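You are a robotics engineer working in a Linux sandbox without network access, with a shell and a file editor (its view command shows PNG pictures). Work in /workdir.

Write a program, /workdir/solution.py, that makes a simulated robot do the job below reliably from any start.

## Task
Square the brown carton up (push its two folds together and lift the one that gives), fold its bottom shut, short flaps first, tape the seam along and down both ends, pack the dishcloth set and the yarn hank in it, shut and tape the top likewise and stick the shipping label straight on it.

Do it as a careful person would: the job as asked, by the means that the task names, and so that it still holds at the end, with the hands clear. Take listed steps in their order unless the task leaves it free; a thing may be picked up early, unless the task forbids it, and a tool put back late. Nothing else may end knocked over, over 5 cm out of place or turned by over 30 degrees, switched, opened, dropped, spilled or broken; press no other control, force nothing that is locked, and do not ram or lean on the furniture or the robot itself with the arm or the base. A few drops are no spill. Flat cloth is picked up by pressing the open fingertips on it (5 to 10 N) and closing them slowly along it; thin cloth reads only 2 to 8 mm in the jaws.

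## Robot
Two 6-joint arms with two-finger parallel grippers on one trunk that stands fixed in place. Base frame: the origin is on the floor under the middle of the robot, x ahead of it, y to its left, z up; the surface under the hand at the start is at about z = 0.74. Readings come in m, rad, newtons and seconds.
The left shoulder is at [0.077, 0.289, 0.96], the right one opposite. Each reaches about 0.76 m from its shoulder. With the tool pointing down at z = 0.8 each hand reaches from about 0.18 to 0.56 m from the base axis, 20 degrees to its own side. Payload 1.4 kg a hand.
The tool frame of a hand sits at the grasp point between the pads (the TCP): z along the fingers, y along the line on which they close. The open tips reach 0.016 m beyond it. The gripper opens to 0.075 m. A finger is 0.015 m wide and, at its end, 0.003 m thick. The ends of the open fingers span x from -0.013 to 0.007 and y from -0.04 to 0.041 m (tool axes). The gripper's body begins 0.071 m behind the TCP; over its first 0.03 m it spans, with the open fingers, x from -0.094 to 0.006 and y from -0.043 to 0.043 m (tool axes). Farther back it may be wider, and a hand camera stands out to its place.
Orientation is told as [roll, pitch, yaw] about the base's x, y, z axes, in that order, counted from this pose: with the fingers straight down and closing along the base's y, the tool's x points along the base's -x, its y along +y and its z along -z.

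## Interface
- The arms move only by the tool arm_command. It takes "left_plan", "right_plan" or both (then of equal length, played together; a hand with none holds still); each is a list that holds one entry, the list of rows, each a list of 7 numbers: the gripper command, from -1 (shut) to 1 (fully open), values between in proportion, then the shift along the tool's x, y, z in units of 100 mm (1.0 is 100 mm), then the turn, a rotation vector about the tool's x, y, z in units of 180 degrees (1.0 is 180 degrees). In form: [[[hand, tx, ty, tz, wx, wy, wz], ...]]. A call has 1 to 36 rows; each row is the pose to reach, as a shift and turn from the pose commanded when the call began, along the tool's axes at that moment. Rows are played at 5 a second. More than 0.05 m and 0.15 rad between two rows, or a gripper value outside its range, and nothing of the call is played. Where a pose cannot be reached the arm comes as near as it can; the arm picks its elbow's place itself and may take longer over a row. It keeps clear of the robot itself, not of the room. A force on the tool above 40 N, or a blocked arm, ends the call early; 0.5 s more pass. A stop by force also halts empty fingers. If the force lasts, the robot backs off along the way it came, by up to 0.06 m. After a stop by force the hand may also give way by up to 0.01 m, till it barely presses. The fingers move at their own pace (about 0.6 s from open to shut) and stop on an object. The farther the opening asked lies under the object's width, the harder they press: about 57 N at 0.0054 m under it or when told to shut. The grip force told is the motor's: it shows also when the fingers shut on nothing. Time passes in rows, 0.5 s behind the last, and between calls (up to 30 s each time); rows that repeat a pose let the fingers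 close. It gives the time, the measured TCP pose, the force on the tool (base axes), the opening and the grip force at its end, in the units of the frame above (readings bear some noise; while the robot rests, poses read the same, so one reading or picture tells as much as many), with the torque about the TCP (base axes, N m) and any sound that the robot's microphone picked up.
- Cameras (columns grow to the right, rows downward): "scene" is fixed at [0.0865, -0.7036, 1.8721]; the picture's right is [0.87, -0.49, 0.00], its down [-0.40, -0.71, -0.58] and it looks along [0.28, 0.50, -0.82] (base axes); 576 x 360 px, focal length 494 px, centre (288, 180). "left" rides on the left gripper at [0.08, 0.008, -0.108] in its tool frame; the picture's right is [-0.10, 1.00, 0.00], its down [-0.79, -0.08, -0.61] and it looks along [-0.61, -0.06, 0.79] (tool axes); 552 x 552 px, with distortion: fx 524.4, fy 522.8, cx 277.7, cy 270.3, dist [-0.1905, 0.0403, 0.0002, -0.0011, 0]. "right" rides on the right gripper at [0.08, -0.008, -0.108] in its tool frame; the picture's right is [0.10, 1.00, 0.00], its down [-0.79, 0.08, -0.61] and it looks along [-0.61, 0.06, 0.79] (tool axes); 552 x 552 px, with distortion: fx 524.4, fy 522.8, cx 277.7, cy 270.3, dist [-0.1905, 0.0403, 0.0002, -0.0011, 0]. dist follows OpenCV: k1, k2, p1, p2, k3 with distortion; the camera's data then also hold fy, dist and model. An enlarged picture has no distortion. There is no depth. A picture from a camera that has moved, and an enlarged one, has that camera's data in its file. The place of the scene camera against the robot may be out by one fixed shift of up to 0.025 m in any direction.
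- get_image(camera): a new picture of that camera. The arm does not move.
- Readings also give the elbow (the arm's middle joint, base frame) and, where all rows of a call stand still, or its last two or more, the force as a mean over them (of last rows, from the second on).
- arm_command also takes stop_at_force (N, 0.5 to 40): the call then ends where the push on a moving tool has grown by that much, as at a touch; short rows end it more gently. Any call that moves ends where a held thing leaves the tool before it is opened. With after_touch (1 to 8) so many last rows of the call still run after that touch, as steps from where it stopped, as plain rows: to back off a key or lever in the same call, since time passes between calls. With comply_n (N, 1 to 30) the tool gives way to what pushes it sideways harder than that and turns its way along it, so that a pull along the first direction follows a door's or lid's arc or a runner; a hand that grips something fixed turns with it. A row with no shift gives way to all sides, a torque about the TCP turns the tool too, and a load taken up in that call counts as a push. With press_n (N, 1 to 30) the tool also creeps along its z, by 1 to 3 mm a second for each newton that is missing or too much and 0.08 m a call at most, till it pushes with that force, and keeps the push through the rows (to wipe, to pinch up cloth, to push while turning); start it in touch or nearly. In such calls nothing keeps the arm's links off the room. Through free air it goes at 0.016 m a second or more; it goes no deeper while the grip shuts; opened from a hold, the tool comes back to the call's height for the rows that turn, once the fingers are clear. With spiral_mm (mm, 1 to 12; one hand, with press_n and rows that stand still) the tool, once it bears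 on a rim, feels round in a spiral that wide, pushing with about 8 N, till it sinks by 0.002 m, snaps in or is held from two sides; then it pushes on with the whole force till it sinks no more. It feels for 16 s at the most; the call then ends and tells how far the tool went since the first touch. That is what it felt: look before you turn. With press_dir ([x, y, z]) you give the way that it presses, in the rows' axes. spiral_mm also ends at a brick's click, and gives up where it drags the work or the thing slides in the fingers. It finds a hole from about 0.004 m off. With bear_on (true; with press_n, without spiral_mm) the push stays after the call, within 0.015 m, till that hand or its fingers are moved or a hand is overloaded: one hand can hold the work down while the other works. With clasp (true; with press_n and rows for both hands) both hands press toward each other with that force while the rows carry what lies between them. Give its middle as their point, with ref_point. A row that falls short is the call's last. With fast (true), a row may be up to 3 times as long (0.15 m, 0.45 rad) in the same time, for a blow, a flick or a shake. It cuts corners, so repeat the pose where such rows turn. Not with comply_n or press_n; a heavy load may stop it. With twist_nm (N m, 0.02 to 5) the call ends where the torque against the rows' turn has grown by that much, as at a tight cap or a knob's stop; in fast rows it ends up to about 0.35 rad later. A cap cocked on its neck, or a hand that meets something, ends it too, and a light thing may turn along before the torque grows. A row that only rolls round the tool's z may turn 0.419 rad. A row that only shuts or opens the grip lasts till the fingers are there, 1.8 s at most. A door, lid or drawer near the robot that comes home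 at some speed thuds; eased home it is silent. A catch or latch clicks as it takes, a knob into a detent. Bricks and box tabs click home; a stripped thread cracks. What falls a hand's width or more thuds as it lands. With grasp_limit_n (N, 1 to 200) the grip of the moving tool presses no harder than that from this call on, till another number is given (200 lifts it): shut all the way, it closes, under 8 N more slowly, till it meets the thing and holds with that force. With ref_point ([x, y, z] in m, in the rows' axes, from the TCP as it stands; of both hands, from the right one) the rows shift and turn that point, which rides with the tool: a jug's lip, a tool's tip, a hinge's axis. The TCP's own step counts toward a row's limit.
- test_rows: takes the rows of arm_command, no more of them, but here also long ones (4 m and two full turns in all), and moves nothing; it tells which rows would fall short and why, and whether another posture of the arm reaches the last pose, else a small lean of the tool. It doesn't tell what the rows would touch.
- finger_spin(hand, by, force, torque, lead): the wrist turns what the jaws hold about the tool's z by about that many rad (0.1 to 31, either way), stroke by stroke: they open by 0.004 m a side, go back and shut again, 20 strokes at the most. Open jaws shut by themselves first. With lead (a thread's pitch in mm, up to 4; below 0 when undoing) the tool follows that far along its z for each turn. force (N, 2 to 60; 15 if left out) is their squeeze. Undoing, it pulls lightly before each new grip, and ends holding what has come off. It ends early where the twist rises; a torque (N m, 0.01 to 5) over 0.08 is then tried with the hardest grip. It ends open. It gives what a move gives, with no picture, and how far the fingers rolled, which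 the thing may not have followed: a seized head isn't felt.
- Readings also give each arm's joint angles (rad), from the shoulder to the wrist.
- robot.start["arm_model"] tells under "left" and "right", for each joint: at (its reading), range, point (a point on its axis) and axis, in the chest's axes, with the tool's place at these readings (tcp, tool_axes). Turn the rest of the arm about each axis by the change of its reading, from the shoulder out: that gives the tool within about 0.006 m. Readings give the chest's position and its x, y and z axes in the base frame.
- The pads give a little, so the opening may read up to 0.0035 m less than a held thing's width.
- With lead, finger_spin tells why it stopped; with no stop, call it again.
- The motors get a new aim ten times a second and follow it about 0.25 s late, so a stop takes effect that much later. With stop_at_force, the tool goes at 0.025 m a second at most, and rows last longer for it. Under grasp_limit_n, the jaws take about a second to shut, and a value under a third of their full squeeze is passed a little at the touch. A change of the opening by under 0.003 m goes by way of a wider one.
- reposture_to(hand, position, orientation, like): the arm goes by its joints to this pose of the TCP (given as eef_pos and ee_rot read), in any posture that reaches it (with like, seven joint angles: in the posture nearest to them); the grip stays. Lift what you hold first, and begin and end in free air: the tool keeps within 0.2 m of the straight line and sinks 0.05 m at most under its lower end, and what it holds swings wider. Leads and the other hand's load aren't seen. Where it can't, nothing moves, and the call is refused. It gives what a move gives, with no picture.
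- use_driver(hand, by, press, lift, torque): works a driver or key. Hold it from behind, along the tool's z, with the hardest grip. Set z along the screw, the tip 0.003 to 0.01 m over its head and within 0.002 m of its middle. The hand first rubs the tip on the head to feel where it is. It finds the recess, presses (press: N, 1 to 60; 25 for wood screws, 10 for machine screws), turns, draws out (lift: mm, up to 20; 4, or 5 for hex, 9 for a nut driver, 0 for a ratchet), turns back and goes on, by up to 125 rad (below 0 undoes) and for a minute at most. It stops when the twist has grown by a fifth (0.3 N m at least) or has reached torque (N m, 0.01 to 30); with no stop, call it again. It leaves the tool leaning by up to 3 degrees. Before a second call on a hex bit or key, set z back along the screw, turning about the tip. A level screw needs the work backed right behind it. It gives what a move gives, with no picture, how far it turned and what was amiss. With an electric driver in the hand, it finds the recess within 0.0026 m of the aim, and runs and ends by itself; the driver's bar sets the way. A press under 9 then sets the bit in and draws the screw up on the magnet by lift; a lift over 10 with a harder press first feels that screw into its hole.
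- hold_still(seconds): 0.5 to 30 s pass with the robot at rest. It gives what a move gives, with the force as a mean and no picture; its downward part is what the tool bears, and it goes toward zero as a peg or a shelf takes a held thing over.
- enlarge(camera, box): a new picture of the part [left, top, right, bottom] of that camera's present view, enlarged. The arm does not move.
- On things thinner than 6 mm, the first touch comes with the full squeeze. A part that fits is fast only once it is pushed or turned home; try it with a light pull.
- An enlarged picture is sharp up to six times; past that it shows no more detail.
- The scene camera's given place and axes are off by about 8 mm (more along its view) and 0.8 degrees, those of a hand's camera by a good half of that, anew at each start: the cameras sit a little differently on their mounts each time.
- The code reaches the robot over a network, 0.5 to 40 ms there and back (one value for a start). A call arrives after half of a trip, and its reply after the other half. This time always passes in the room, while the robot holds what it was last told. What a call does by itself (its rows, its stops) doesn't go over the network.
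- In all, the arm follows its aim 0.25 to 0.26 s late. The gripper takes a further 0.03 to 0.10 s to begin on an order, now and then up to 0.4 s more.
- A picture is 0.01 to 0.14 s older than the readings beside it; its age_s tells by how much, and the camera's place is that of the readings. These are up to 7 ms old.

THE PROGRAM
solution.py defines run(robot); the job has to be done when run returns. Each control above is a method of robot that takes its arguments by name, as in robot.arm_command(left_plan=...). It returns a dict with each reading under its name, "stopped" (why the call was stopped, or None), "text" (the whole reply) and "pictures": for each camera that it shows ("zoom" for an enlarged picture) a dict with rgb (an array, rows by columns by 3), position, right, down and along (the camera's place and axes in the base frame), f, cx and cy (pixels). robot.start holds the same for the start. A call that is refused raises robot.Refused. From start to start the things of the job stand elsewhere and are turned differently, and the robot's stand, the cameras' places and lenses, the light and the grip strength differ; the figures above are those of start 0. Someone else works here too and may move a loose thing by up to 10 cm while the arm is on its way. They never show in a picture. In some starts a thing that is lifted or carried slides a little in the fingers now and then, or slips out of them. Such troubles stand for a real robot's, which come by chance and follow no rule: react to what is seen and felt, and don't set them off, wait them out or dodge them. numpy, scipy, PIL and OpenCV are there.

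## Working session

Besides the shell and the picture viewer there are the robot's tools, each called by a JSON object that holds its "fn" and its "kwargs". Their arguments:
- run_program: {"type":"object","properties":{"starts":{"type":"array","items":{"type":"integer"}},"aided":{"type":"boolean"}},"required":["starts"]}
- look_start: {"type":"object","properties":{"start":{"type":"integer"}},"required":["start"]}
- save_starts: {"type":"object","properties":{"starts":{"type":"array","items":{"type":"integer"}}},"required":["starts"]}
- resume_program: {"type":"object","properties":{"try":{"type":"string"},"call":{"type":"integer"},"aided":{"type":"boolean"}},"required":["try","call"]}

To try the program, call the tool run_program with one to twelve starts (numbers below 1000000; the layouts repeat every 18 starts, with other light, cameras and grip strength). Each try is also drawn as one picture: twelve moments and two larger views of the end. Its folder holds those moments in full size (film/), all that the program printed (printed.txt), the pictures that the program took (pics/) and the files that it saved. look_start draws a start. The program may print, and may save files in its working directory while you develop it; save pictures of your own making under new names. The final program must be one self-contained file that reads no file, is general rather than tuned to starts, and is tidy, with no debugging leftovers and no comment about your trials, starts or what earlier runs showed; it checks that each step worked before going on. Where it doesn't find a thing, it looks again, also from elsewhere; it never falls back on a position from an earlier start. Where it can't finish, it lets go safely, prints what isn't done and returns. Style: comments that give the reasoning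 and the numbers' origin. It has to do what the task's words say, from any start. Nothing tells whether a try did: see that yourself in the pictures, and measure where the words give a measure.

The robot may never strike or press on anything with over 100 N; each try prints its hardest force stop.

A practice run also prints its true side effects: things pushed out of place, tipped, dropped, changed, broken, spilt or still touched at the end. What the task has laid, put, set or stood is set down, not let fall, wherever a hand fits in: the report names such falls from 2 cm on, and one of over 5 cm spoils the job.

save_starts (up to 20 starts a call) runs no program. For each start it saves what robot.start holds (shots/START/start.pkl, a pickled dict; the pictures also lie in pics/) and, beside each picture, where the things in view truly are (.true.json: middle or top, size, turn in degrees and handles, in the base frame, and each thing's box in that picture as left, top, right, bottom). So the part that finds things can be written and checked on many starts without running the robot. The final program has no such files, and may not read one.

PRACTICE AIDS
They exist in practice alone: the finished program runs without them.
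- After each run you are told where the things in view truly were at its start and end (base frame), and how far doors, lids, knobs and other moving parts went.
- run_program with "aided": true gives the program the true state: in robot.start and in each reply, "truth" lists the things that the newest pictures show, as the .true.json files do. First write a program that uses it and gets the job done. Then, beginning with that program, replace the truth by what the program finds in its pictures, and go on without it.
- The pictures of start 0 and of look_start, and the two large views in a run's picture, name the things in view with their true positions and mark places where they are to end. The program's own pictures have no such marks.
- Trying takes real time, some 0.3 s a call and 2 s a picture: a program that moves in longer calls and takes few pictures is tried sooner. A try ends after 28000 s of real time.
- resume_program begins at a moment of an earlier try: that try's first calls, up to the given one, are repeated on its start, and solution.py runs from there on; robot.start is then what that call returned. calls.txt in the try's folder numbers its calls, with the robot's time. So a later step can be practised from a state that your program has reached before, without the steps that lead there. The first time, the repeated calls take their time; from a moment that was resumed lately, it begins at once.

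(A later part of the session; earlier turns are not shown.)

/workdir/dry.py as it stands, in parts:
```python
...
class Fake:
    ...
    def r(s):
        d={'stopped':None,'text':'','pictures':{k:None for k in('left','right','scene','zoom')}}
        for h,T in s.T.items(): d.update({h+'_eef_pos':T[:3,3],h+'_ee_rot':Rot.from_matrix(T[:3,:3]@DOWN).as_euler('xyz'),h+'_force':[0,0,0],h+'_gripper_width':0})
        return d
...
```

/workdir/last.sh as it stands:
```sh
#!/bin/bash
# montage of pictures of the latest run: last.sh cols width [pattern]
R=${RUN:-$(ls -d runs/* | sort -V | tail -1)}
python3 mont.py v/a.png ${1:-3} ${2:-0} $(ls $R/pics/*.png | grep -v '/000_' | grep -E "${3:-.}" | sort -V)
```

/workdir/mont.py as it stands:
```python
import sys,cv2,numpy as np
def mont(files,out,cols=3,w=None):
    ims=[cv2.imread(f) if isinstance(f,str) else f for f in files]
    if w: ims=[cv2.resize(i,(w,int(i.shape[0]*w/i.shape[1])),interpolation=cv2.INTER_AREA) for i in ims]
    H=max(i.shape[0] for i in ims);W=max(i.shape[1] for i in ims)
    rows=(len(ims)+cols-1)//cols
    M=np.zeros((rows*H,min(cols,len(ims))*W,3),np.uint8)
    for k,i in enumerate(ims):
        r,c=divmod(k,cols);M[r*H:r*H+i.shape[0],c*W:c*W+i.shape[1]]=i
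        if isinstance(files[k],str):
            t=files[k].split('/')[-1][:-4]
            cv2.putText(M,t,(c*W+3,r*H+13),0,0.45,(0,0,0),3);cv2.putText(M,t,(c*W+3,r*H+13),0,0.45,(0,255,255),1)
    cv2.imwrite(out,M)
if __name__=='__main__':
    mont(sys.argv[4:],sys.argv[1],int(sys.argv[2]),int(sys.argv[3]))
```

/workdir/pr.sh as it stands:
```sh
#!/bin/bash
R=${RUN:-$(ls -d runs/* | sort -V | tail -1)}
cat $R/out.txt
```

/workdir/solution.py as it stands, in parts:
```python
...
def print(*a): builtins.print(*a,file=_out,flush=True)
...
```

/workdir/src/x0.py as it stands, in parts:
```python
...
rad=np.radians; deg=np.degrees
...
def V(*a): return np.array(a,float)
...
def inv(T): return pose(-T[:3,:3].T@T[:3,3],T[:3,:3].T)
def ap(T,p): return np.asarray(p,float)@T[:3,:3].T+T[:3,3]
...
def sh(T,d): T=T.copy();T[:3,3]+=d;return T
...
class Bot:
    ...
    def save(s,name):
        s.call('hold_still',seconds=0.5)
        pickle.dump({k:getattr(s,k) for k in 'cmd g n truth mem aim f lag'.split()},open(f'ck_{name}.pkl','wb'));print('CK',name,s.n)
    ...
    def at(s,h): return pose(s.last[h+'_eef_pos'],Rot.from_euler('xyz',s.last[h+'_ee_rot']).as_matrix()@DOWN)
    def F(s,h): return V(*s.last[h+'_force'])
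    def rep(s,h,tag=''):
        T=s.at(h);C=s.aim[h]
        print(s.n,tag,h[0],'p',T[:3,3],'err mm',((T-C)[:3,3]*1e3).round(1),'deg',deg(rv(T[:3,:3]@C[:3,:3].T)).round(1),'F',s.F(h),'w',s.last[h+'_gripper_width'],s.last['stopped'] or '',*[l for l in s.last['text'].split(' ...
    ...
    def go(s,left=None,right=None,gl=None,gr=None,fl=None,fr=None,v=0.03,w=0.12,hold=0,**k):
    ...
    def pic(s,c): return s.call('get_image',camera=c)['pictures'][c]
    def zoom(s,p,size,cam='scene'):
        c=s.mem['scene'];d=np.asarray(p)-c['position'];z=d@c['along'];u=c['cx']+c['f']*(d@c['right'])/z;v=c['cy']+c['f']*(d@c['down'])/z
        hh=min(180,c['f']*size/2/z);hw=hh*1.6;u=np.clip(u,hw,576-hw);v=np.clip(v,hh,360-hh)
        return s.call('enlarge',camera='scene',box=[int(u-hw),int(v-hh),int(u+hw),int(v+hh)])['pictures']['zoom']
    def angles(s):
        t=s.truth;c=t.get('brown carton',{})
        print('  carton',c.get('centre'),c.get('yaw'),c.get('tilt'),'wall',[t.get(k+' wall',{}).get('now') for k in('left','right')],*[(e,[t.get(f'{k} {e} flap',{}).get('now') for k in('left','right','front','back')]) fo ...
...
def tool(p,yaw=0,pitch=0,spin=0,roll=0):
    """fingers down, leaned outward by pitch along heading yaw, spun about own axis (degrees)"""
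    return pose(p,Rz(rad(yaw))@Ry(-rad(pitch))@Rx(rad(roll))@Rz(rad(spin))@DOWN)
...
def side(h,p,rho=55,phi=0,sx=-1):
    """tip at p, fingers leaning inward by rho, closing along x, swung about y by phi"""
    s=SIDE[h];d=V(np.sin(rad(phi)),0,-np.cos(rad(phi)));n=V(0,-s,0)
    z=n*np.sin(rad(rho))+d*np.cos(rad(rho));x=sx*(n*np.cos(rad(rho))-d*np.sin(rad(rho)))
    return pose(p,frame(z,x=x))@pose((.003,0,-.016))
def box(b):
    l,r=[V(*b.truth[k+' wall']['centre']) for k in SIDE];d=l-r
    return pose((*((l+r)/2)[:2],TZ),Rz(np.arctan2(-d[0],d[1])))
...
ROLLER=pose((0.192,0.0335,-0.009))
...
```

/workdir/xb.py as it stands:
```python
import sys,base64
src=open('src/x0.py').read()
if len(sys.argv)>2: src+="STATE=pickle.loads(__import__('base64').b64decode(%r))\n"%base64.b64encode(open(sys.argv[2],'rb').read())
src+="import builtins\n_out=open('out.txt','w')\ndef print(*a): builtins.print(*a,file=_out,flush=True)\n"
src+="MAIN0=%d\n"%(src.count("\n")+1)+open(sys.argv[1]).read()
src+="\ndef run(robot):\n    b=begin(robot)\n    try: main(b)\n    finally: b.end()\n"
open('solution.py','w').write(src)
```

View /workdir/v/a.png

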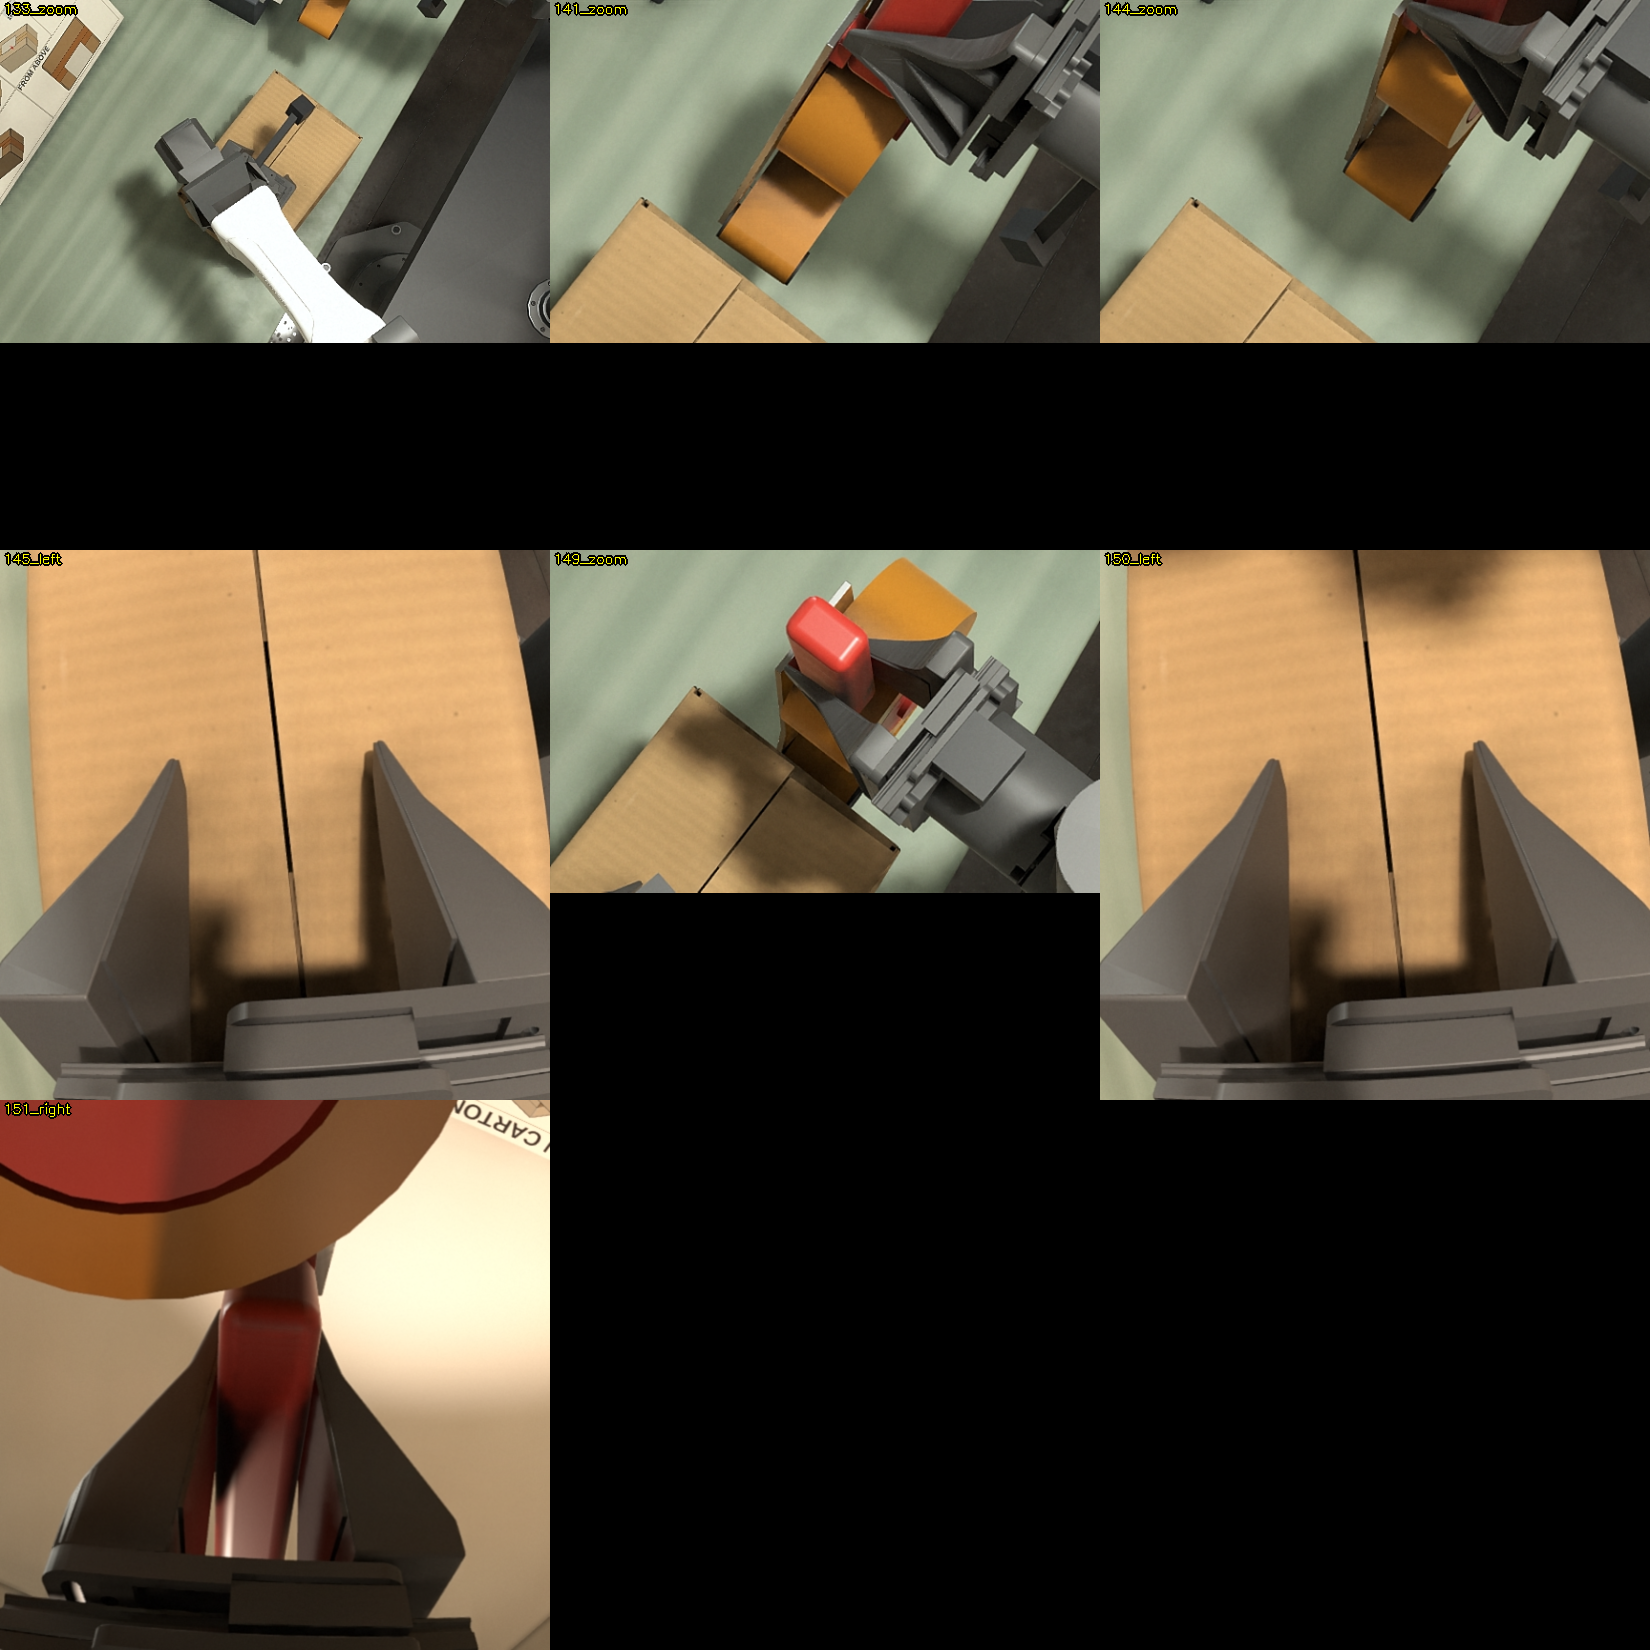

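```bash
cd /workdir && cat > exp/e12.py <<'EOF'
def main(b):
    b.zoom((.4,.04,.85),0.5)
    C=box(b);H=.178;Rc=C[:3,:3]
    G=lambda y,z,a:C@tool((0,y,H+z),pitch=90,spin=a)@inv(ROLLER)
    def st(tag):
        b.rep('right',tag);print('   roller',ap(inv(C)@b.at('right'),ROLLER[:3,3])-V(0,0,H),[k for k in b.truth if 'tape' in k],b.last['right_moment']);b.angles()
    b.go(right=[G(-.145,-.045,0)],v=.015);st('near')
    b.go(right=G(-.126,-.045,0),fr=Rc@(0,5,0),v=.006,hold=5);st('wall')
    b.zoom(ap(C,(0,-.11,H)),.2)
    b.go(right=G(-.126,-.012,0),fr=Rc@(0,5,0),v=.006);st('up')
    b.zoom(ap(C,(0,-.11,H)),.2)
    A=np.radians([20,45,70,90])
    b.go(right=[G(-.113-.013*np.cos(a),.013*np.sin(a),0) for a in A],fr=[Rc@V(0,np.cos(a),-np.sin(a))*2 for a in A],v=.004);st('corner')
    b.zoom(ap(C,(0,-.11,H)),.2)
    b.go(right=G(-.095,.013,0),fr=(0,1,-3),v=.006);st('top')
    b.go(right=G(-.05,.013,-10),fr=(0,2,-8),v=.006);st('top')
    b.zoom(ap(C,(0,-.08,H)),.2);b.pic('left')
    b.save('t1')
    b.go(right=G(-.06,.05,-20),v=.006);st('lift')
    b.zoom(ap(C,(0,-.08,H)),.2)
EOF
python3 xb.py exp/e12.py runs/032_start4/ck_t0.pkl && python3 dry.py
```

```text
Traceback (most recent call last):
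  File "/workdir/dry.py", line 22, in <module>
    G['run'](Fake())
    ~~~~~~~~^^^^^^^^
  File "<string>", line 219, in run
  File "<string>", line 202, in main
  File "<string>", line 201, in st
KeyError: 'right_moment'
```

{"fn": "resume_program", "kwargs": {"try": "032_start4", "call": 107, "aided": true}}

```text
start 4: the program ran to its end; ended at 188 s after 15 calls; force stops 0; side effects: parcel back bottom is still touched; parcel front bottom is still touched; tape gun is still touched; picture: runs/033_start4/film.png
truly, at the start (base frame, m): brown carton middle [0.463, 0.165, 0.742], turned -90.0 degrees; dishcloth set middle [0.412, 0.483, 0.765], turned -130.0 degrees; brown carton inside top [0.418, 0.165, 0.818], turned -90.0 degrees; yarn hank middle [0.565, 0.487, 0.766], turned -111.0 degrees; shipping label middle [0.588, -0.26, 0.815], turned -90.0 degrees; brown carton back bottom flap middle [0.374, 0.015, 0.751], turned to 0.0 degrees (shut 90.0, open 0.0); brown carton left bottom flap middle [0.378, 0.2, 0.748], turned to 0.0 degrees (shut 90.0, open 0.0); brown carton front bottom flap middle [0.374, 0.165, 0.742], turned to 0.0 degrees (shut 90.0, open 0.0); brown carton left wall middle [0.463, 0.2, 0.748], turned to 2.0 degrees (shut 90.0, open 0.0); brown carton back wall middle [0.463, 0.015, 0.751], turned to 178.0 degrees (shut 90.0, open 0.0); brown carton left top flap middle [0.548, 0.2, 0.748], turned to 0.0 degrees (shut 90.0, open 0.0); brown carton front top flap middle [0.552, 0.165, 0.742], turned to 0.0 degrees (shut 90.0, open 0.0); brown carton back top flap middle [0.552, 0.015, 0.751], turned to 0.0 degrees (shut 90.0, open 0.0); red tape gun middle [0.397, -0.284, 0.769], turned -80.0 degrees
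truly, at the end (base frame, m): brown carton middle [0.334, 0.119, 0.866], turned -97.0 degrees; dishcloth set middle [0.412, 0.483, 0.765], turned -130.0 degrees; brown carton inside top [0.41, 0.11, 0.911], turned -97.0 degrees; yarn hank middle [0.576, 0.522, 0.766], turned -112.0 degrees; shipping label middle [0.588, -0.26, 0.815], turned -90.0 degrees; brown carton front bottom flap middle [0.372, 0.114, 0.917], turned to 90.3 degrees (shut 90.0, open 0.0); brown carton back bottom flap middle [0.448, 0.099, 0.917], turned to 90.3 degrees (shut 90.0, open 0.0); brown carton left bottom flap middle [0.417, 0.18, 0.913], turned to 90.0 degrees (shut 90.0, open 0.0); red tape gun middle [0.389, -0.057, 1.082], turned 72.0 degrees; brown carton right bottom flap middle [0.403, 0.033, 0.913], turned to 90.0 degrees (shut 90.0, open 0.0); brown carton back wall middle [0.486, 0.094, 0.866], turned to 92.6 degrees (shut 90.0, open 0.0); brown carton right wall middle [0.397, -0.004, 0.866], turned to 87.4 degrees (shut 90.0, open 0.0); brown carton front top flap middle [0.335, 0.119, 0.778], turned to 1.2 degrees (shut 90.0, open 0.0)
truly, parts that move: brown carton back bottom flap turns from 90 (shut) to 0 (open) degrees: 0 at the start, 0 to 90.3 on the way, 90.3 at the end; brown carton left bottom flap turns from 90 (shut) to 0 (open) degrees: 0 at the start, 0 to 90 on the way, 90 at the end; brown carton front bottom flap turns from 90 (shut) to 0 (open) degrees: 0 at the start, 0 to 90.3 on the way, 90.3 at the end; brown carton left wall turns from 90 (shut) to 0 (open) degrees: 2 at the start, 2 to 87.5 on the way, 87.4 at the end; brown carton back wall turns from 90 (shut) to 0 (open) degrees: 178 at the start, 92.5 to 178 on the way, 92.6 at the end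; brown carton left top flap turns from 90 (shut) to 0 (open) degrees: 0 at the start, 0 to 0 on the way, 0 at the end; brown carton front top flap turns from 90 (shut) to 0 (open) degrees: 0 at the start, 0 to 1.2 on the way, 1.2 at the end; brown carton back top flap turns from 90 (shut) to 0 (open) degrees: 0 at the start, 0 to 0 on the way, 0 at the end
```

```bash
cd /workdir && ./pr.sh | cut -c1-190 && ./last.sh 3 550 '1[4-9][0-9]_'
```

```text
109 near r p [ 0.3962 -0.0721  1.0617] err mm [-2.   0.2 -3.3] deg [0.3 0.2 0. ] F [-0.8 -1.  -4.2] w 0.0218 
   roller [-0.0028 -0.144  -0.0481] ['red tape gun'] [0.09, -0.04, 0.02]
  carton [0.334, 0.119, 0.866] -97.0 90 wall [87.4, 87.4] ('bottom', [90.0, 90.0, 90.3, 90.3]) ('top', [1.1, -0.0, 1.2, 0.4])
110 wall r p [ 0.3985 -0.0536  1.0625] err mm [-1.9 -0.1 -2.5] deg [ 1.4  0.1 -0.2] F [-1.1 -6.2 -4.3] w 0.0218  heard: rip
   roller [-0.0026 -0.1217 -0.0466] ['red tape gun'] [-0.68, 0.09, -0.04]
  carton [0.334, 0.119, 0.866] -97.0 90 wall [87.4, 87.4] ('bottom', [90.0, 90.0, 90.3, 90.3]) ('top', [1.1, -0.0, 1.2, 0.4])
112 up r p [ 0.3977 -0.0526  1.0939] err mm [-2.7  0.9 -4.1] deg [ 1.   0.5 -0. ] F [-1.7 -4.  -6.7] w 0.0218  heard: rip
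   roller [-0.0048 -0.1222 -0.0154] ['red tape gun'] [-0.64, 0.08, -0.07]
  carton [0.334, 0.119, 0.866] -97.0 90 wall [87.4, 87.4] ('bottom', [90.0, 90.0, 90.3, 90.3]) ('top', [1.1, -0.0, 1.2, 0.4])
114 corner r p [ 0.4005 -0.0431  1.1101] err mm [ -1.4  -2.5 -12.9] deg [-2.2  1.5 -0.5] F [-0.1 -2.5 -3.9] w 0.0218 
   roller [-0.005  -0.1236 -0.0009] ['red tape gun'] [0.05, -0.01, 0.02]
  carton [0.334, 0.119, 0.866] -97.0 90 wall [87.4, 87.4] ('bottom', [90.0, 90.0, 90.3, 90.3]) ('top', [1.1, -0.0, 1.2, 0.4])
116 top r p [ 0.4024 -0.0319  1.1006] err mm [ -1.6  -9.2 -22.4] deg [-5.3  2.6 -1.6] F [-1.8 -3.4 -6.1] w 0.0218 
   roller [-0.0063 -0.1228 -0.0114] ['red tape gun'] [-0.23, -0.04, -0.02]
  carton [0.334, 0.119, 0.866] -97.0 90 wall [87.4, 87.4] ('bottom', [90.0, 90.0, 90.3, 90.3]) ('top', [1.1, -0.0, 1.2, 0.4])
117 top r p [ 0.3994 -0.0266  1.0598] err mm [ -6.  -16.  -54.5] deg [-15.9   7.2  -1.3] F [-0.9 -5.2 -3.9] w 0.0218 
   roller [-0.0207 -0.1213 -0.0513] ['red tape gun'] [-0.48, -0.02, 0.04]
  carton [0.334, 0.119, 0.866] -97.0 90 wall [87.4, 87.4] ('bottom', [90.0, 90.0, 90.3, 90.3]) ('top', [1.1, -0.0, 1.2, 0.4])
CK t1 120
121 lift r p [ 0.4007 -0.0567  1.1336] err mm [ 0.  -5.6 -3.4] deg [-1.7  0.7 -0.6] F [ 0.9  0.6 -2.6] w 0.0218  heard: rip
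   roller [ 0.0003 -0.0708  0.0438] ['red tape gun'] [-0.07, 0.02, 0.01]
  carton [0.334, 0.119, 0.866] -97.0 90 wall [87.4, 87.4] ('bottom', [90.0, 90.0, 90.3, 90.3]) ('top', [1.1, -0.0, 1.2, 0.4])
```

View /workdir/v/a.png

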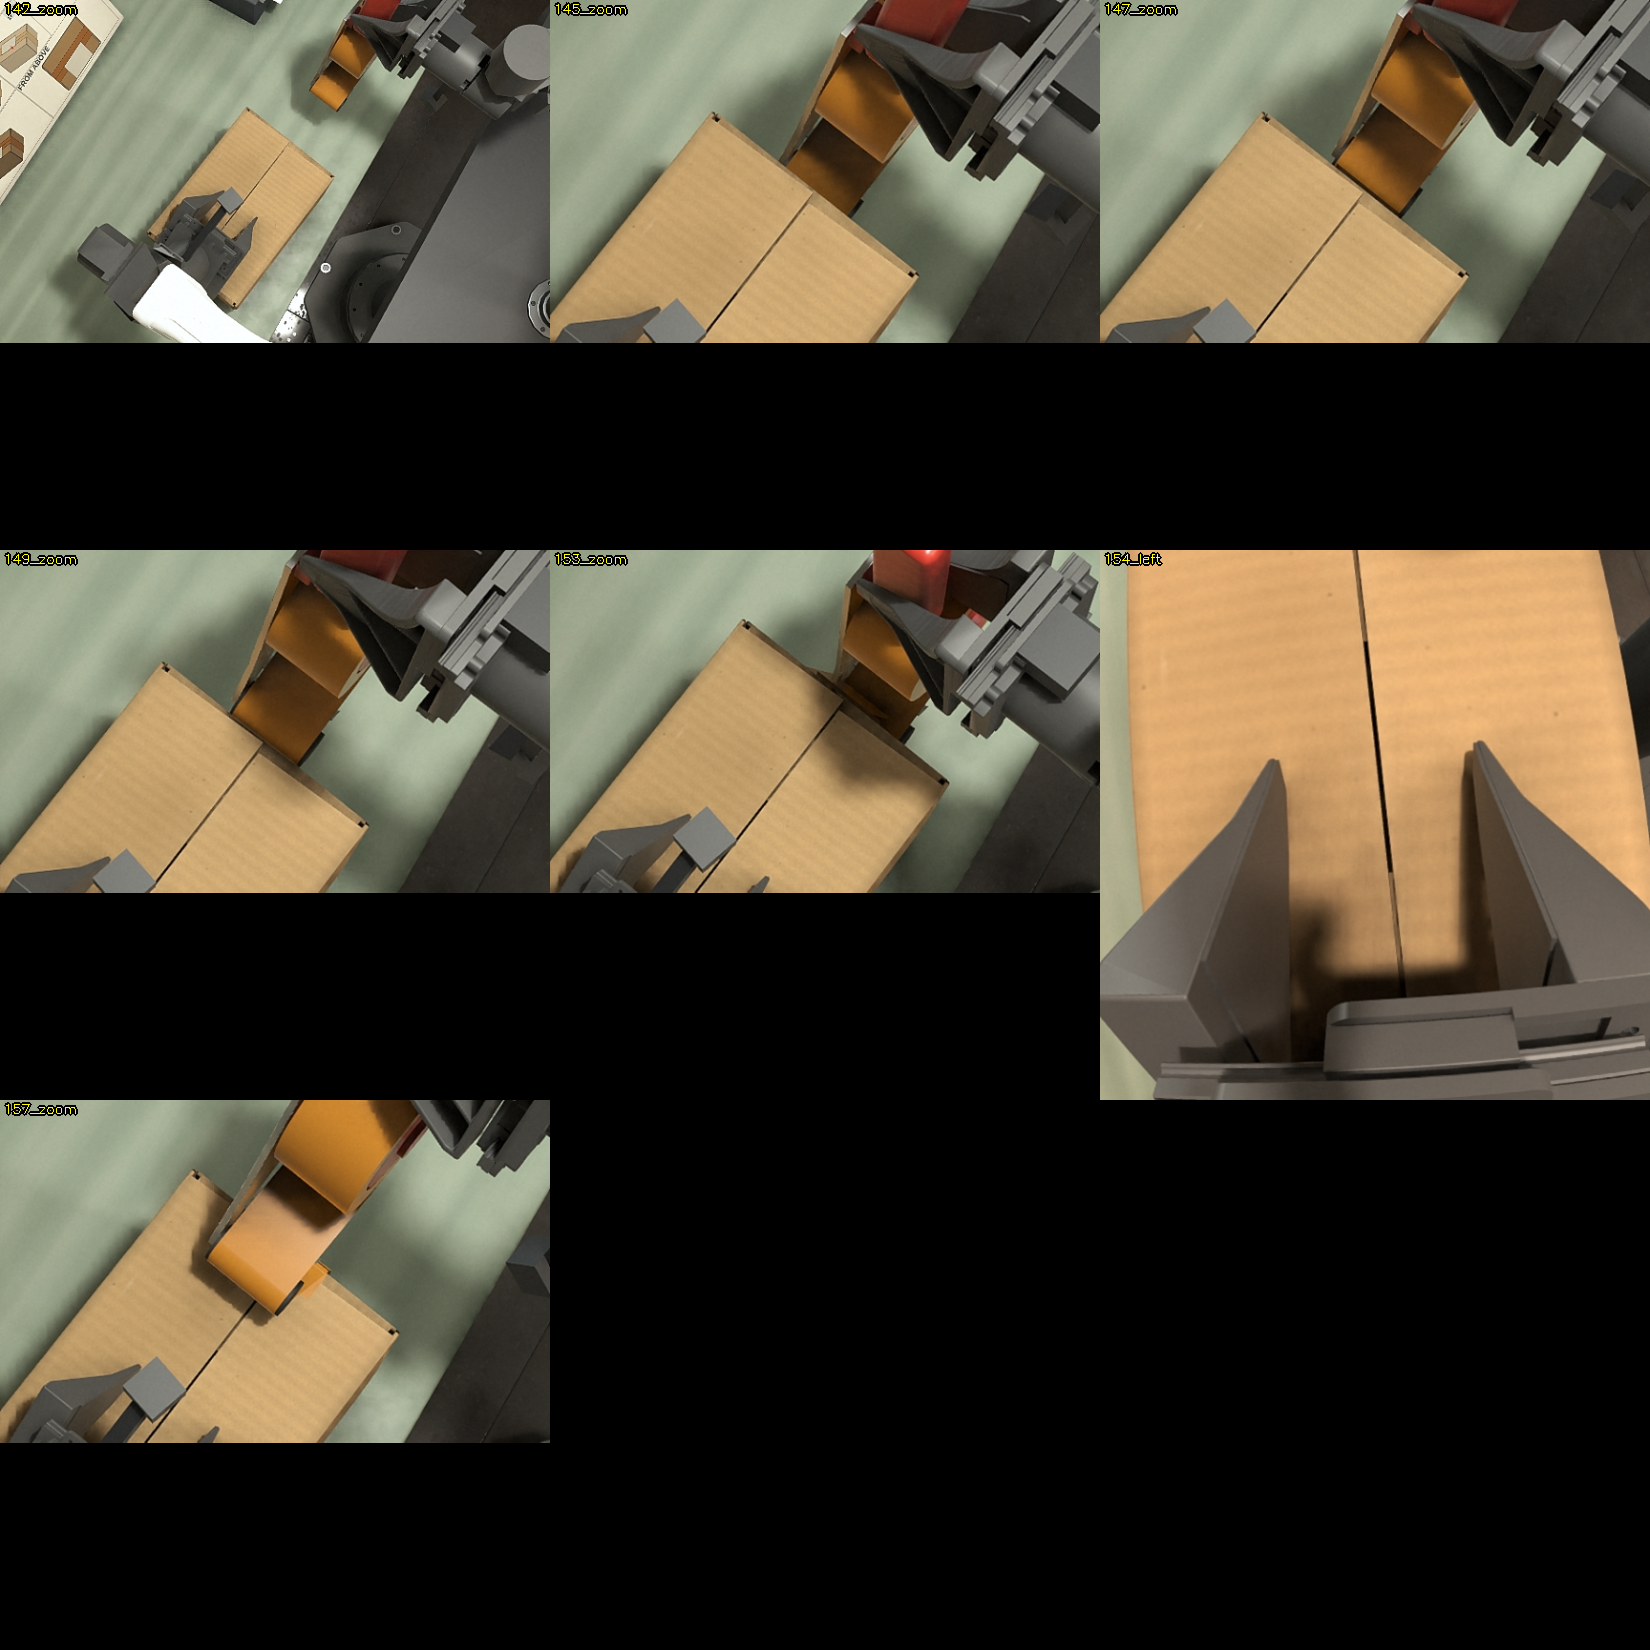

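```bash
cd /workdir && ls runs/00[2-5]*/pics; cat runs/003_start4/calls.txt | head -20; sed -i "s/h+'_force':\[0,0,0\]/h+'_force':[0,0,0],h+'_moment':[0,0,0]/" dry.py; cat mont.py; cat start0/pics/000_scene.json | head -c 600
```

```text
runs/002_start5/pics:
000_left.json
000_left.png
000_right.json
000_right.png
000_scene.json
000_scene.png
001_zoom.json
001_zoom.png
002_zoom.json
002_zoom.png
003_zoom.json
003_zoom.png
004_zoom.json
004_zoom.png
005_zoom.json
005_zoom.png
006_zoom.json
006_zoom.png
007_zoom.json
007_zoom.png
008_zoom.json
008_zoom.png

runs/003_start4/pics:
000_left.json
000_left.png
000_right.json
000_right.png
000_scene.json
000_scene.png
004_right.json
004_right.png
005_zoom.json
005_zoom.png
007_right.json
007_right.png
008_zoom.json
008_zoom.png
010_right.json
010_right.png
011_zoom.json
011_zoom.png

runs/004_start4/pics:
000_left.json
000_left.png
000_right.json
000_right.png
000_scene.json
000_scene.png
003_right.json
003_right.png
004_zoom.json
004_zoom.png
006_right.json
006_right.png
007_zoom.json
007_zoom.png
013_left.json
013_left.png
015_left.json
015_left.png
018_left.json
018_left.png
020_left.json
020_left.png

runs/005_start5/pics:
000_left.json
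000_left.png
000_right.json
000_right.png
000_scene.json
000_scene.png
013_zoom.json
013_zoom.png
016_zoom.json
016_zoom.png
018_zoom.json
018_zoom.png
020_zoom.json
020_zoom.png
022_zoom.json
022_zoom.png
025_zoom.json
025_zoom.png
027_zoom.json
027_zoom.png
029_zoom.json
029_zoom.png
032_zoom.json
032_zoom.png
1 0.8 s arm_command
2 0.8 s test_rows
3 2.0 s reposture_to
4 2.0 s get_image
5 2.0 s enlarge
6 3.0 s reposture_to
7 3.0 s get_image
8 3.0 s enlarge
9 4.4 s reposture_to
10 4.4 s get_image
11 4.4 s enlarge
import sys,cv2,numpy as np
def mont(files,out,cols=3,w=None):
    ims=[cv2.imread(f) if isinstance(f,str) else f for f in files]
    if w: ims=[cv2.resize(i,(w,int(i.shape[0]*w/i.shape[1])),interpolation=cv2.INTER_AREA) for i in ims]
    H=max(i.shape[0] for i in ims);W=max(i.shape[1] for i in ims)
    rows=(len(ims)+cols-1)//cols
    M=np.zeros((rows*H,min(cols,len(ims))*W,3),np.uint8)
    for k,i in enumerate(ims):
        r,c=divmod(k,cols);M[r*H:r*H+i.shape[0],c*W:c*W+i.shape[1]]=i
        if isinstance(files[k],str):
            t=files[k].split('/')[-1][:-4]
            cv2.putText(M,t,(c*W+3,r*H+13),0,0.45,(0,0,0),3);cv2.putText(M,t,(c*W+3,r*H+13),0,0.45,(0,255,255),1)
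    cv2.imwrite(out,M)
if __name__=='__main__':
    mont(sys.argv[4:],sys.argv[1],int(sys.argv[2]),int(sys.argv[3]))
{"position": [0.0865, -0.7036, 1.8721], "right": [0.8712, -0.4909, 0.0], "down": [-0.4006, -0.7111, -0.5778], "along": [0.2836, 0.5034, -0.8162], "f": 494.5, "cx": 288.0, "cy": 180.0, "age_s": 0.086}
```

```bash
cd /workdir && RUN=runs/002_start5 ./last.sh 3 576
```

```text
(no output)
```

View /workdir/v/a.png

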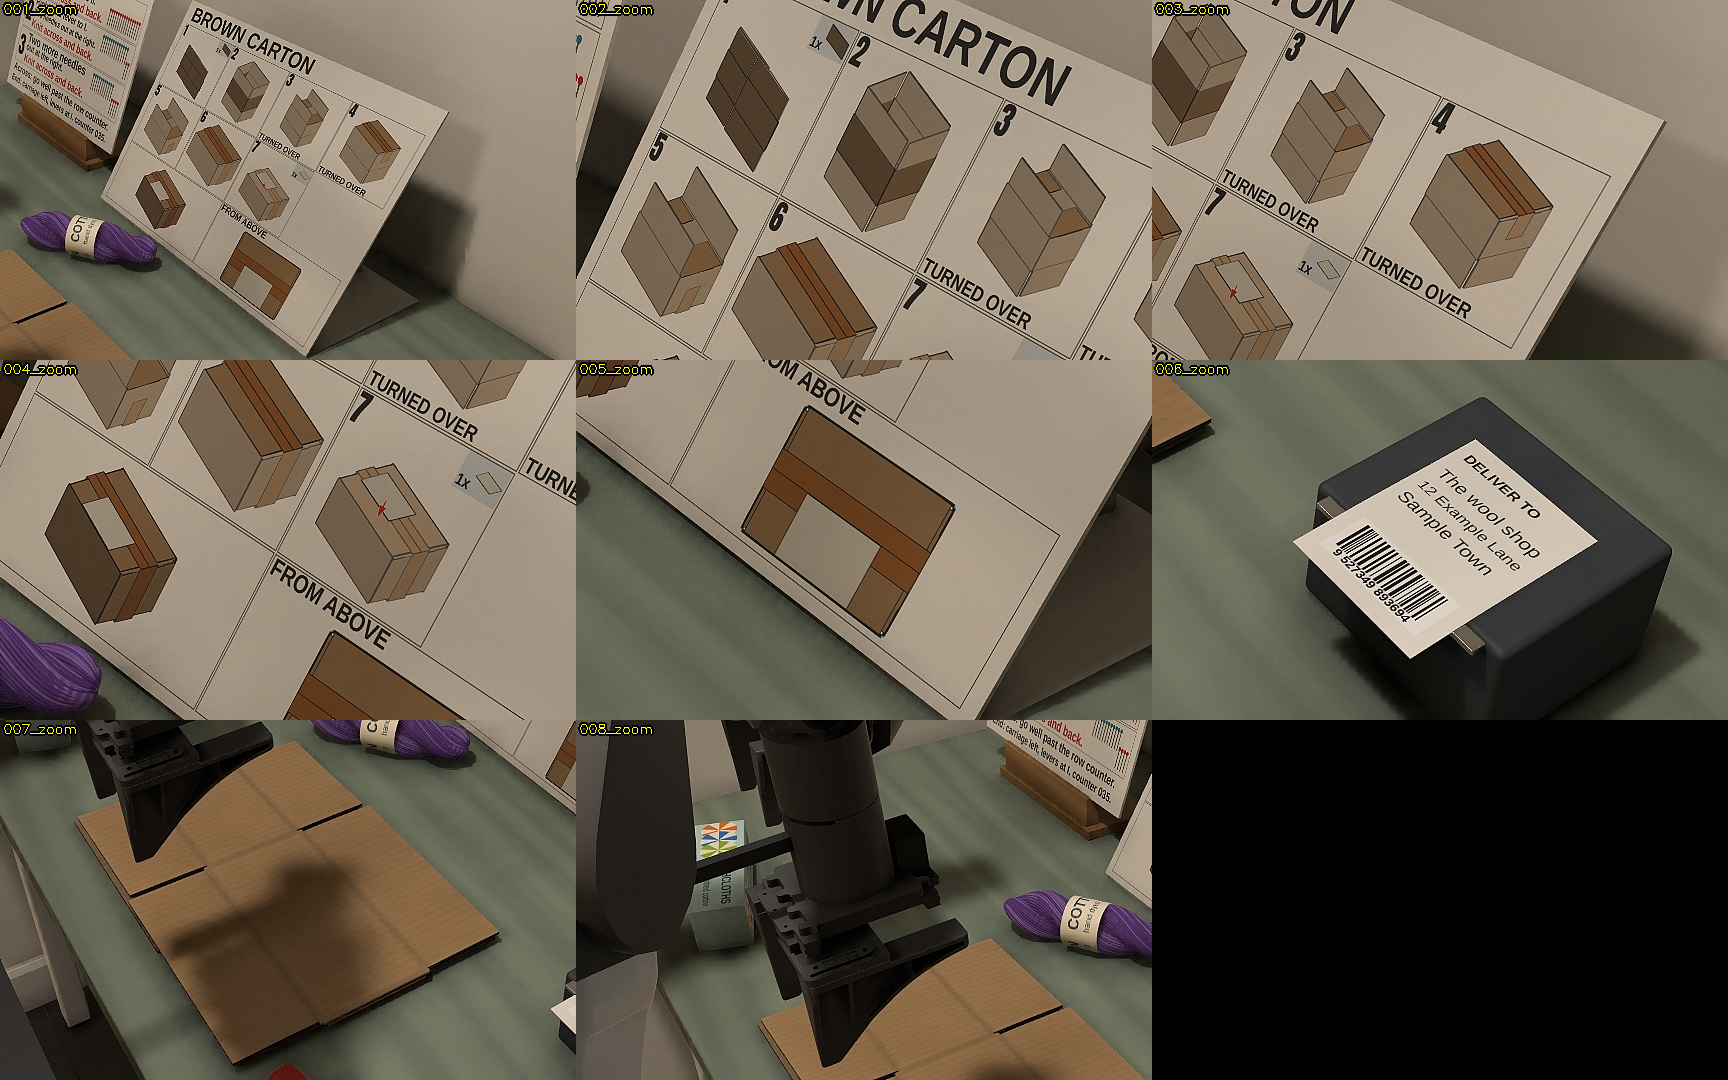

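```bash
cd /workdir && cat > exp/e12.py <<'EOF'
def main(b):
    H=.178
    b.go(right=sh(b.aim['right'],V(0,-.14,.03)))
    b.go(sh(b.aim['left'],V(-.02,-.19,0)),fl=(0,-3,-9),v=.012);b.go(fl=(0,0,-15))
    b.zoom((.4,-.04,.85),0.5)
    C=box(b);Rc=C[:3,:3]
    G=lambda y,z,a:C@tool((0,y,H+z),pitch=90,spin=a)@inv(ROLLER)
    def st(tag):
        print(b.n,tag,'roller',ap(inv(C)@b.at('right'),ROLLER[:3,3])-V(0,0,H),b.F('right'),b.last['right_moment'],[l for l in b.last['text'].split('\n') if 'heard' in l],[k for k in b.truth if 'tape' in k][1:]);b.angles()
    b.go(right=[G(-.145,-.052,0)],v=.015);st('near')
    b.go(right=G(-.124,-.052,0),fr=Rc@(0,5,0),v=.006,hold=5);st('wall')
    b.go(right=[G(-.124,-.012,0),G(-.124,.0,0),G(-.124,.022,0),G(-.095,.022,0)],fr=[Rc@f for f in((0,5,2),(0,1,2),(0,0,2),(0,2,0))],v=.006);st('up')
    b.go(right=G(-.095,.013,0),fr=(0,2,-8),v=.006);st('top')
    b.go(right=G(-.05,.013,-10),fr=(0,3,-8),v=.006);st('top')
    b.save('t1')
    b.go(fl=(0,0,0));b.go(sh(b.aim['left'],V(0,.04,.06)),v=.012);b.go(C@side('left',(0,.36,H+.05),45,20,1));b.pic('left');st('left away')
    b.go(right=G(.02,.013,10),fr=(0,3,-10),v=.006);st('top')
    b.go(right=G(.095,.013,30),fr=(0,3,-10),v=.006);st('top')
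    b.zoom(ap(C,(0,0,H)),.35)
    b.save('t2')
    b.go(right=[G(.10,.013,30),G(.13,.013,45)],fr=[(0,2,-1),(0,2,0)],v=.006);st('over')
    b.go(right=G(.127,-.055,48),fr=(0,0,-2),v=.006);st('down')
    b.zoom(ap(C,(0,0.1,H)),.3);b.pic('left')
    b.save('t3')
    for a in (35,20,5):
        b.go(right=G(.112+.0286*np.cos(rad(26.4+a)),-.055,a),fr=(0,0,-2),v=.006);st(a)
    b.zoom(ap(C,(0,0.1,H)),.3);b.pic('left')
    b.go(right=G(.2,-.055,5),v=.006);st('away')
    b.zoom(ap(C,(0,0.1,H)),.3)
EOF
python3 xb.py exp/e12.py runs/032_start4/ck_t0.pkl && python3 dry.py
```

```text
WARN unreachable call 109 line [4] left [0.57 0.53 1.61 0.68 0.98 2.11] -0.06
WARN unreachable call 110 line [4] left [0.57 0.53 1.61 0.68 0.98 2.11] -0.06
WARN unreachable call 118 line [16] left [0.57 0.53 1.61 0.68 0.98 2.11] -0.06
WARN unreachable call 119 line [16] left [0.55 0.51 1.6  0.71 0.98 2.1 ] -0.04
WARN unreachable call 120 line [16] left [-0.71  1.26  0.24  2.14  0.85  0.41] -0.6
WARN unreachable call 123 line [18] right [ 1.23  1.23  0.24  0.1   2.92 -0.52] -0.66
WARN unreachable call 126 line [21] right [ 1.26  1.32  0.24  0.01  2.94 -0.79] -1.41
WARN unreachable call 127 line [22] right [ 1.26  1.33  0.24 -0.    2.94 -0.79] -1.4
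WARN unreachable call 131 line [26] right [ 1.26  1.43  0.24 -0.1   2.94 -0.81] -1.28
WARN unreachable call 132 line [26] right [ 1.24  1.37  0.24 -0.04  2.93 -0.58] -0.88
WARN unreachable call 133 line [26] right [ 1.23  1.32  0.24  0.01  2.91 -0.32] -0.41
WARN unreachable call 136 line [28] right [ 1.23  1.32  0.24  0.01  2.92 -0.09] -0.55
```

{"fn": "resume_program", "kwargs": {"try": "032_start4", "call": 107, "aided": true}}

```text
start 4: the program ran to its end; ended at 228 s after 30 calls; force stops 0; side effects: tape gun is still touched; picture: runs/034_start4/film.png
truly, at the start (base frame, m): brown carton middle [0.463, 0.165, 0.742], turned -90.0 degrees; dishcloth set middle [0.412, 0.483, 0.765], turned -130.0 degrees; brown carton inside top [0.418, 0.165, 0.818], turned -90.0 degrees; yarn hank middle [0.565, 0.487, 0.766], turned -111.0 degrees; shipping label middle [0.588, -0.26, 0.815], turned -90.0 degrees; brown carton back bottom flap middle [0.374, 0.015, 0.751], turned to 0.0 degrees (shut 90.0, open 0.0); brown carton left bottom flap middle [0.378, 0.2, 0.748], turned to 0.0 degrees (shut 90.0, open 0.0); brown carton front bottom flap middle [0.374, 0.165, 0.742], turned to 0.0 degrees (shut 90.0, open 0.0); brown carton left wall middle [0.463, 0.2, 0.748], turned to 2.0 degrees (shut 90.0, open 0.0); brown carton back wall middle [0.463, 0.015, 0.751], turned to 178.0 degrees (shut 90.0, open 0.0); brown carton left top flap middle [0.548, 0.2, 0.748], turned to 0.0 degrees (shut 90.0, open 0.0); brown carton front top flap middle [0.552, 0.165, 0.742], turned to 0.0 degrees (shut 90.0, open 0.0); brown carton back top flap middle [0.552, 0.015, 0.751], turned to 0.0 degrees (shut 90.0, open 0.0); red tape gun middle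 [0.397, -0.284, 0.769], turned -80.0 degrees
truly, at the end (base frame, m): brown carton middle [0.321, -0.048, 0.866], turned -98.0 degrees; dishcloth set middle [0.412, 0.483, 0.765], turned -130.0 degrees; brown carton inside top [0.397, -0.058, 0.911], turned -98.0 degrees; yarn hank middle [0.576, 0.522, 0.766], turned -112.0 degrees; shipping label middle [0.588, -0.26, 0.815], turned -90.0 degrees; red tape gun middle [0.412, 0.179, 1.007], turned -53.0 degrees; brown carton left bottom flap middle [0.405, 0.012, 0.913], turned to 89.8 degrees (shut 90.0, open 0.0); brown carton left wall middle [0.412, 0.049, 0.866], turned to 87.5 degrees (shut 90.0, open 0.0); brown carton front bottom flap middle [0.359, -0.053, 0.917], turned to 90.1 degrees (shut 90.0, open 0.0); brown carton back bottom flap middle [0.435, -0.07, 0.917], turned to 89.9 degrees (shut 90.0, open 0.0); brown carton left top flap middle [0.412, 0.049, 0.782], turned to 1.1 degrees (shut 90.0, open 0.0); brown carton back wall middle [0.472, -0.075, 0.866], turned to 92.5 degrees (shut 90.0, open 0.0); brown carton right bottom flap middle [0.388, -0.135, 0.913], turned to 89.8 degrees (shut 90.0, open 0.0); brown carton front top flap middle [0.321, -0.048, 0.778], turned to -0.2 degrees (shut 90.0, open 0.0); pattern card middle [0.838, 0.51, 0.88], turned -90.0 degrees
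truly, parts that move: brown carton back bottom flap turns from 90 (shut) to 0 (open) degrees: 0 at the start, 0 to 90.3 on the way, 89.9 at the end; brown carton left bottom flap turns from 90 (shut) to 0 (open) degrees: 0 at the start, 0 to 90 on the way, 89.8 at the end; brown carton front bottom flap turns from 90 (shut) to 0 (open) degrees: 0 at the start, 0 to 90.3 on the way, 90.1 at the end; brown carton left wall turns from 90 (shut) to 0 (open) degrees: 2 at the start, 2 to 87.5 on the way, 87.5 at the end; brown carton back wall turns from 90 (shut) to 0 (open) degrees: 178 at the start, 92.4 to 178 on the way, 92.5 at the end; brown carton left top flap turns from 90 (shut) to 0 (open) degrees: 0 at the start, 0 to 1.1 on the way, 1.1 at the end; brown carton front top flap turns from 90 (shut) to 0 (open) degrees: 0 at the start, -1.8 to 0.1 on the way, -0.2 at the end; brown carton back top flap turns from 90 (shut) to 0 (open) degrees: 0 at the start, 0 to 0 on the way, 0 at the end
```

```bash
cd /workdir && ./pr.sh | cut -c1-150 | sed "s/('top'.*//" && ./last.sh 3 500 '1[5-9][0-9]_'
```

```text
WARN unreachable call 109 line [4] left [0.57 0.53 1.61 0.68 0.98 2.11] -0.06
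WARN unreachable call 110 line [4] left [0.57 0.53 1.61 0.68 0.98 2.11] -0.06
112 near roller [-0.0176 -0.2082 -0.0796] [-1.8 -7.2 -2.9] [-0.86, 0.22, 0.13] [] []
  carton [0.32, -0.055, 0.866] -100.0 90 wall [87.4, 87.4] ('bottom', [90.0, 90.0, 90.3, 88.1]) 
113 wall roller [-0.0188 -0.1987 -0.0802] [ -2.9 -11.9  -5.2] [-1.47, 0.22, 0.03] [] []
  carton [0.321, -0.055, 0.866] -100.0 90 wall [87.4, 87.4] ('bottom', [90.0, 90.0, 90.3, 88.1]) 
114 up roller [-0.0014 -0.0769  0.0294] [-0.5  0.1 -4.1] [-0.03, 0.01, 0.0] ['heard: rip, rip, snap'] []
  carton [0.321, -0.055, 0.866] -100.0 90 wall [87.4, 87.5] ('bottom', [90.0, 90.0, 90.3, 88.5]) 
115 top roller [ 0.0011 -0.0817  0.0218] [-2.1 -1.9  5.3] [0.01, -0.06, 0.02] [] []
  carton [0.321, -0.055, 0.866] -100.0 90 wall [87.4, 87.5] ('bottom', [90.0, 90.0, 90.3, 88.9]) 
116 top roller [ 0.0035 -0.0721  0.0207] [-5.6 -7.   9.7] [-0.53, 0.53, 0.12] [] []
  carton [0.323, -0.055, 0.866] -100.0 90 wall [87.4, 87.5] ('bottom', [90.0, 90.0, 90.3, 90.3]) 
CK t1 117
WARN unreachable call 118 line [16] left [0.57 0.53 1.61 0.68 0.98 2.11] -0.06
WARN unreachable call 119 line [16] left [0.55 0.51 1.6  0.71 0.98 2.1 ] -0.04
WARN unreachable call 120 line [16] left [-0.57  0.8   1.06  1.66  0.8   0.58] -0.12
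121 left away roller [-0.0047 -0.0367  0.0099] [ 1.2 -1.7  2. ] [0.24, -0.01, -0.05] [] []
  carton [0.324, -0.031, 0.866] -98.0 90 wall [87.4, 87.6] ('bottom', [89.8, 89.8, 90.1, 90.0]) 
122 top roller [-0.0022  0.0549  0.0123] [-0.7 -1.1  2.2] [0.17, 0.1, 0.0] ['heard: rip, rip'] []
  carton [0.325, -0.024, 0.872] -98.0 90 wall [87.4, 87.6] ('bottom', [89.8, 89.8, 90.1, 89.9]) 
123 top roller [-0.0072  0.1322 -0.0342] [-2.1 -7.7 -5.4] [0.24, -0.05, 0.02] ['heard: snap'] []
  carton [0.321, -0.048, 0.866] -98.0 90 wall [87.4, 87.5] ('bottom', [89.8, 89.8, 90.1, 89.9]) 
CK t2 125
WARN unreachable call 126 line [21] right [ 1.23  1.29  0.24  0.05  2.92 -0.79] -0.57
126 over roller [-0.0145  0.0938 -0.001 ] [-0.3 -3.6 -4.3] [0.27, 0.01, -0.01] [] []
  carton [0.321, -0.048, 0.866] -98.0 90 wall [87.5, 87.5] ('bottom', [89.8, 89.8, 90.1, 89.9]) 
WARN unreachable call 127 line [22] right [ 1.23  1.3   0.24  0.04  2.92 -0.79] -0.56
127 down roller [-0.015   0.0866 -0.0686] [-1.2 -2.8 -4. ] [0.27, -0.05, -0.01] [] []
  carton [0.321, -0.048, 0.866] -98.0 90 wall [87.5, 87.5] ('bottom', [89.8, 89.8, 90.1, 89.9]) 
CK t3 130
WARN unreachable call 131 line [26] right [ 1.23  1.41  0.24 -0.08  2.92 -0.81] -0.42
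131 35 roller [-0.0012  0.1192 -0.0665] [ 1.7  3.3 -4.9] [0.2, -0.05, -0.05] [] []
  carton [0.321, -0.048, 0.866] -98.0 90 wall [87.5, 87.5] ('bottom', [89.8, 89.8, 90.1, 89.9]) 
WARN unreachable call 132 line [26] right [ 1.21  1.34  0.24 -0.01  2.9  -0.58] -0.02
132 20 roller [-0.0004  0.1272 -0.0697] [ 2.3  6.9 -4.8] [0.12, 0.0, 0.02] [] []
  carton [0.321, -0.048, 0.866] -98.0 90 wall [87.5, 87.5] ('bottom', [89.8, 89.8, 90.1, 89.9]) 
133 5 roller [-0.002   0.1301 -0.0702] [ 1.2  4.5 -3.9] [0.17, -0.04, 0.0] [] []
  carton [0.321, -0.048, 0.866] -98.0 90 wall [87.5, 87.5] ('bottom', [89.8, 89.8, 90.1, 89.9]) 
136 away roller [-0.0006  0.2027 -0.0508] [-2.2 -6.5 -4.7] [0.16, -0.03, -0.06] [] []
  carton [0.321, -0.048, 0.866] -98.0 90 wall [87.5, 87.5] ('bottom', [89.8, 89.8, 90.1, 89.9]) 
```

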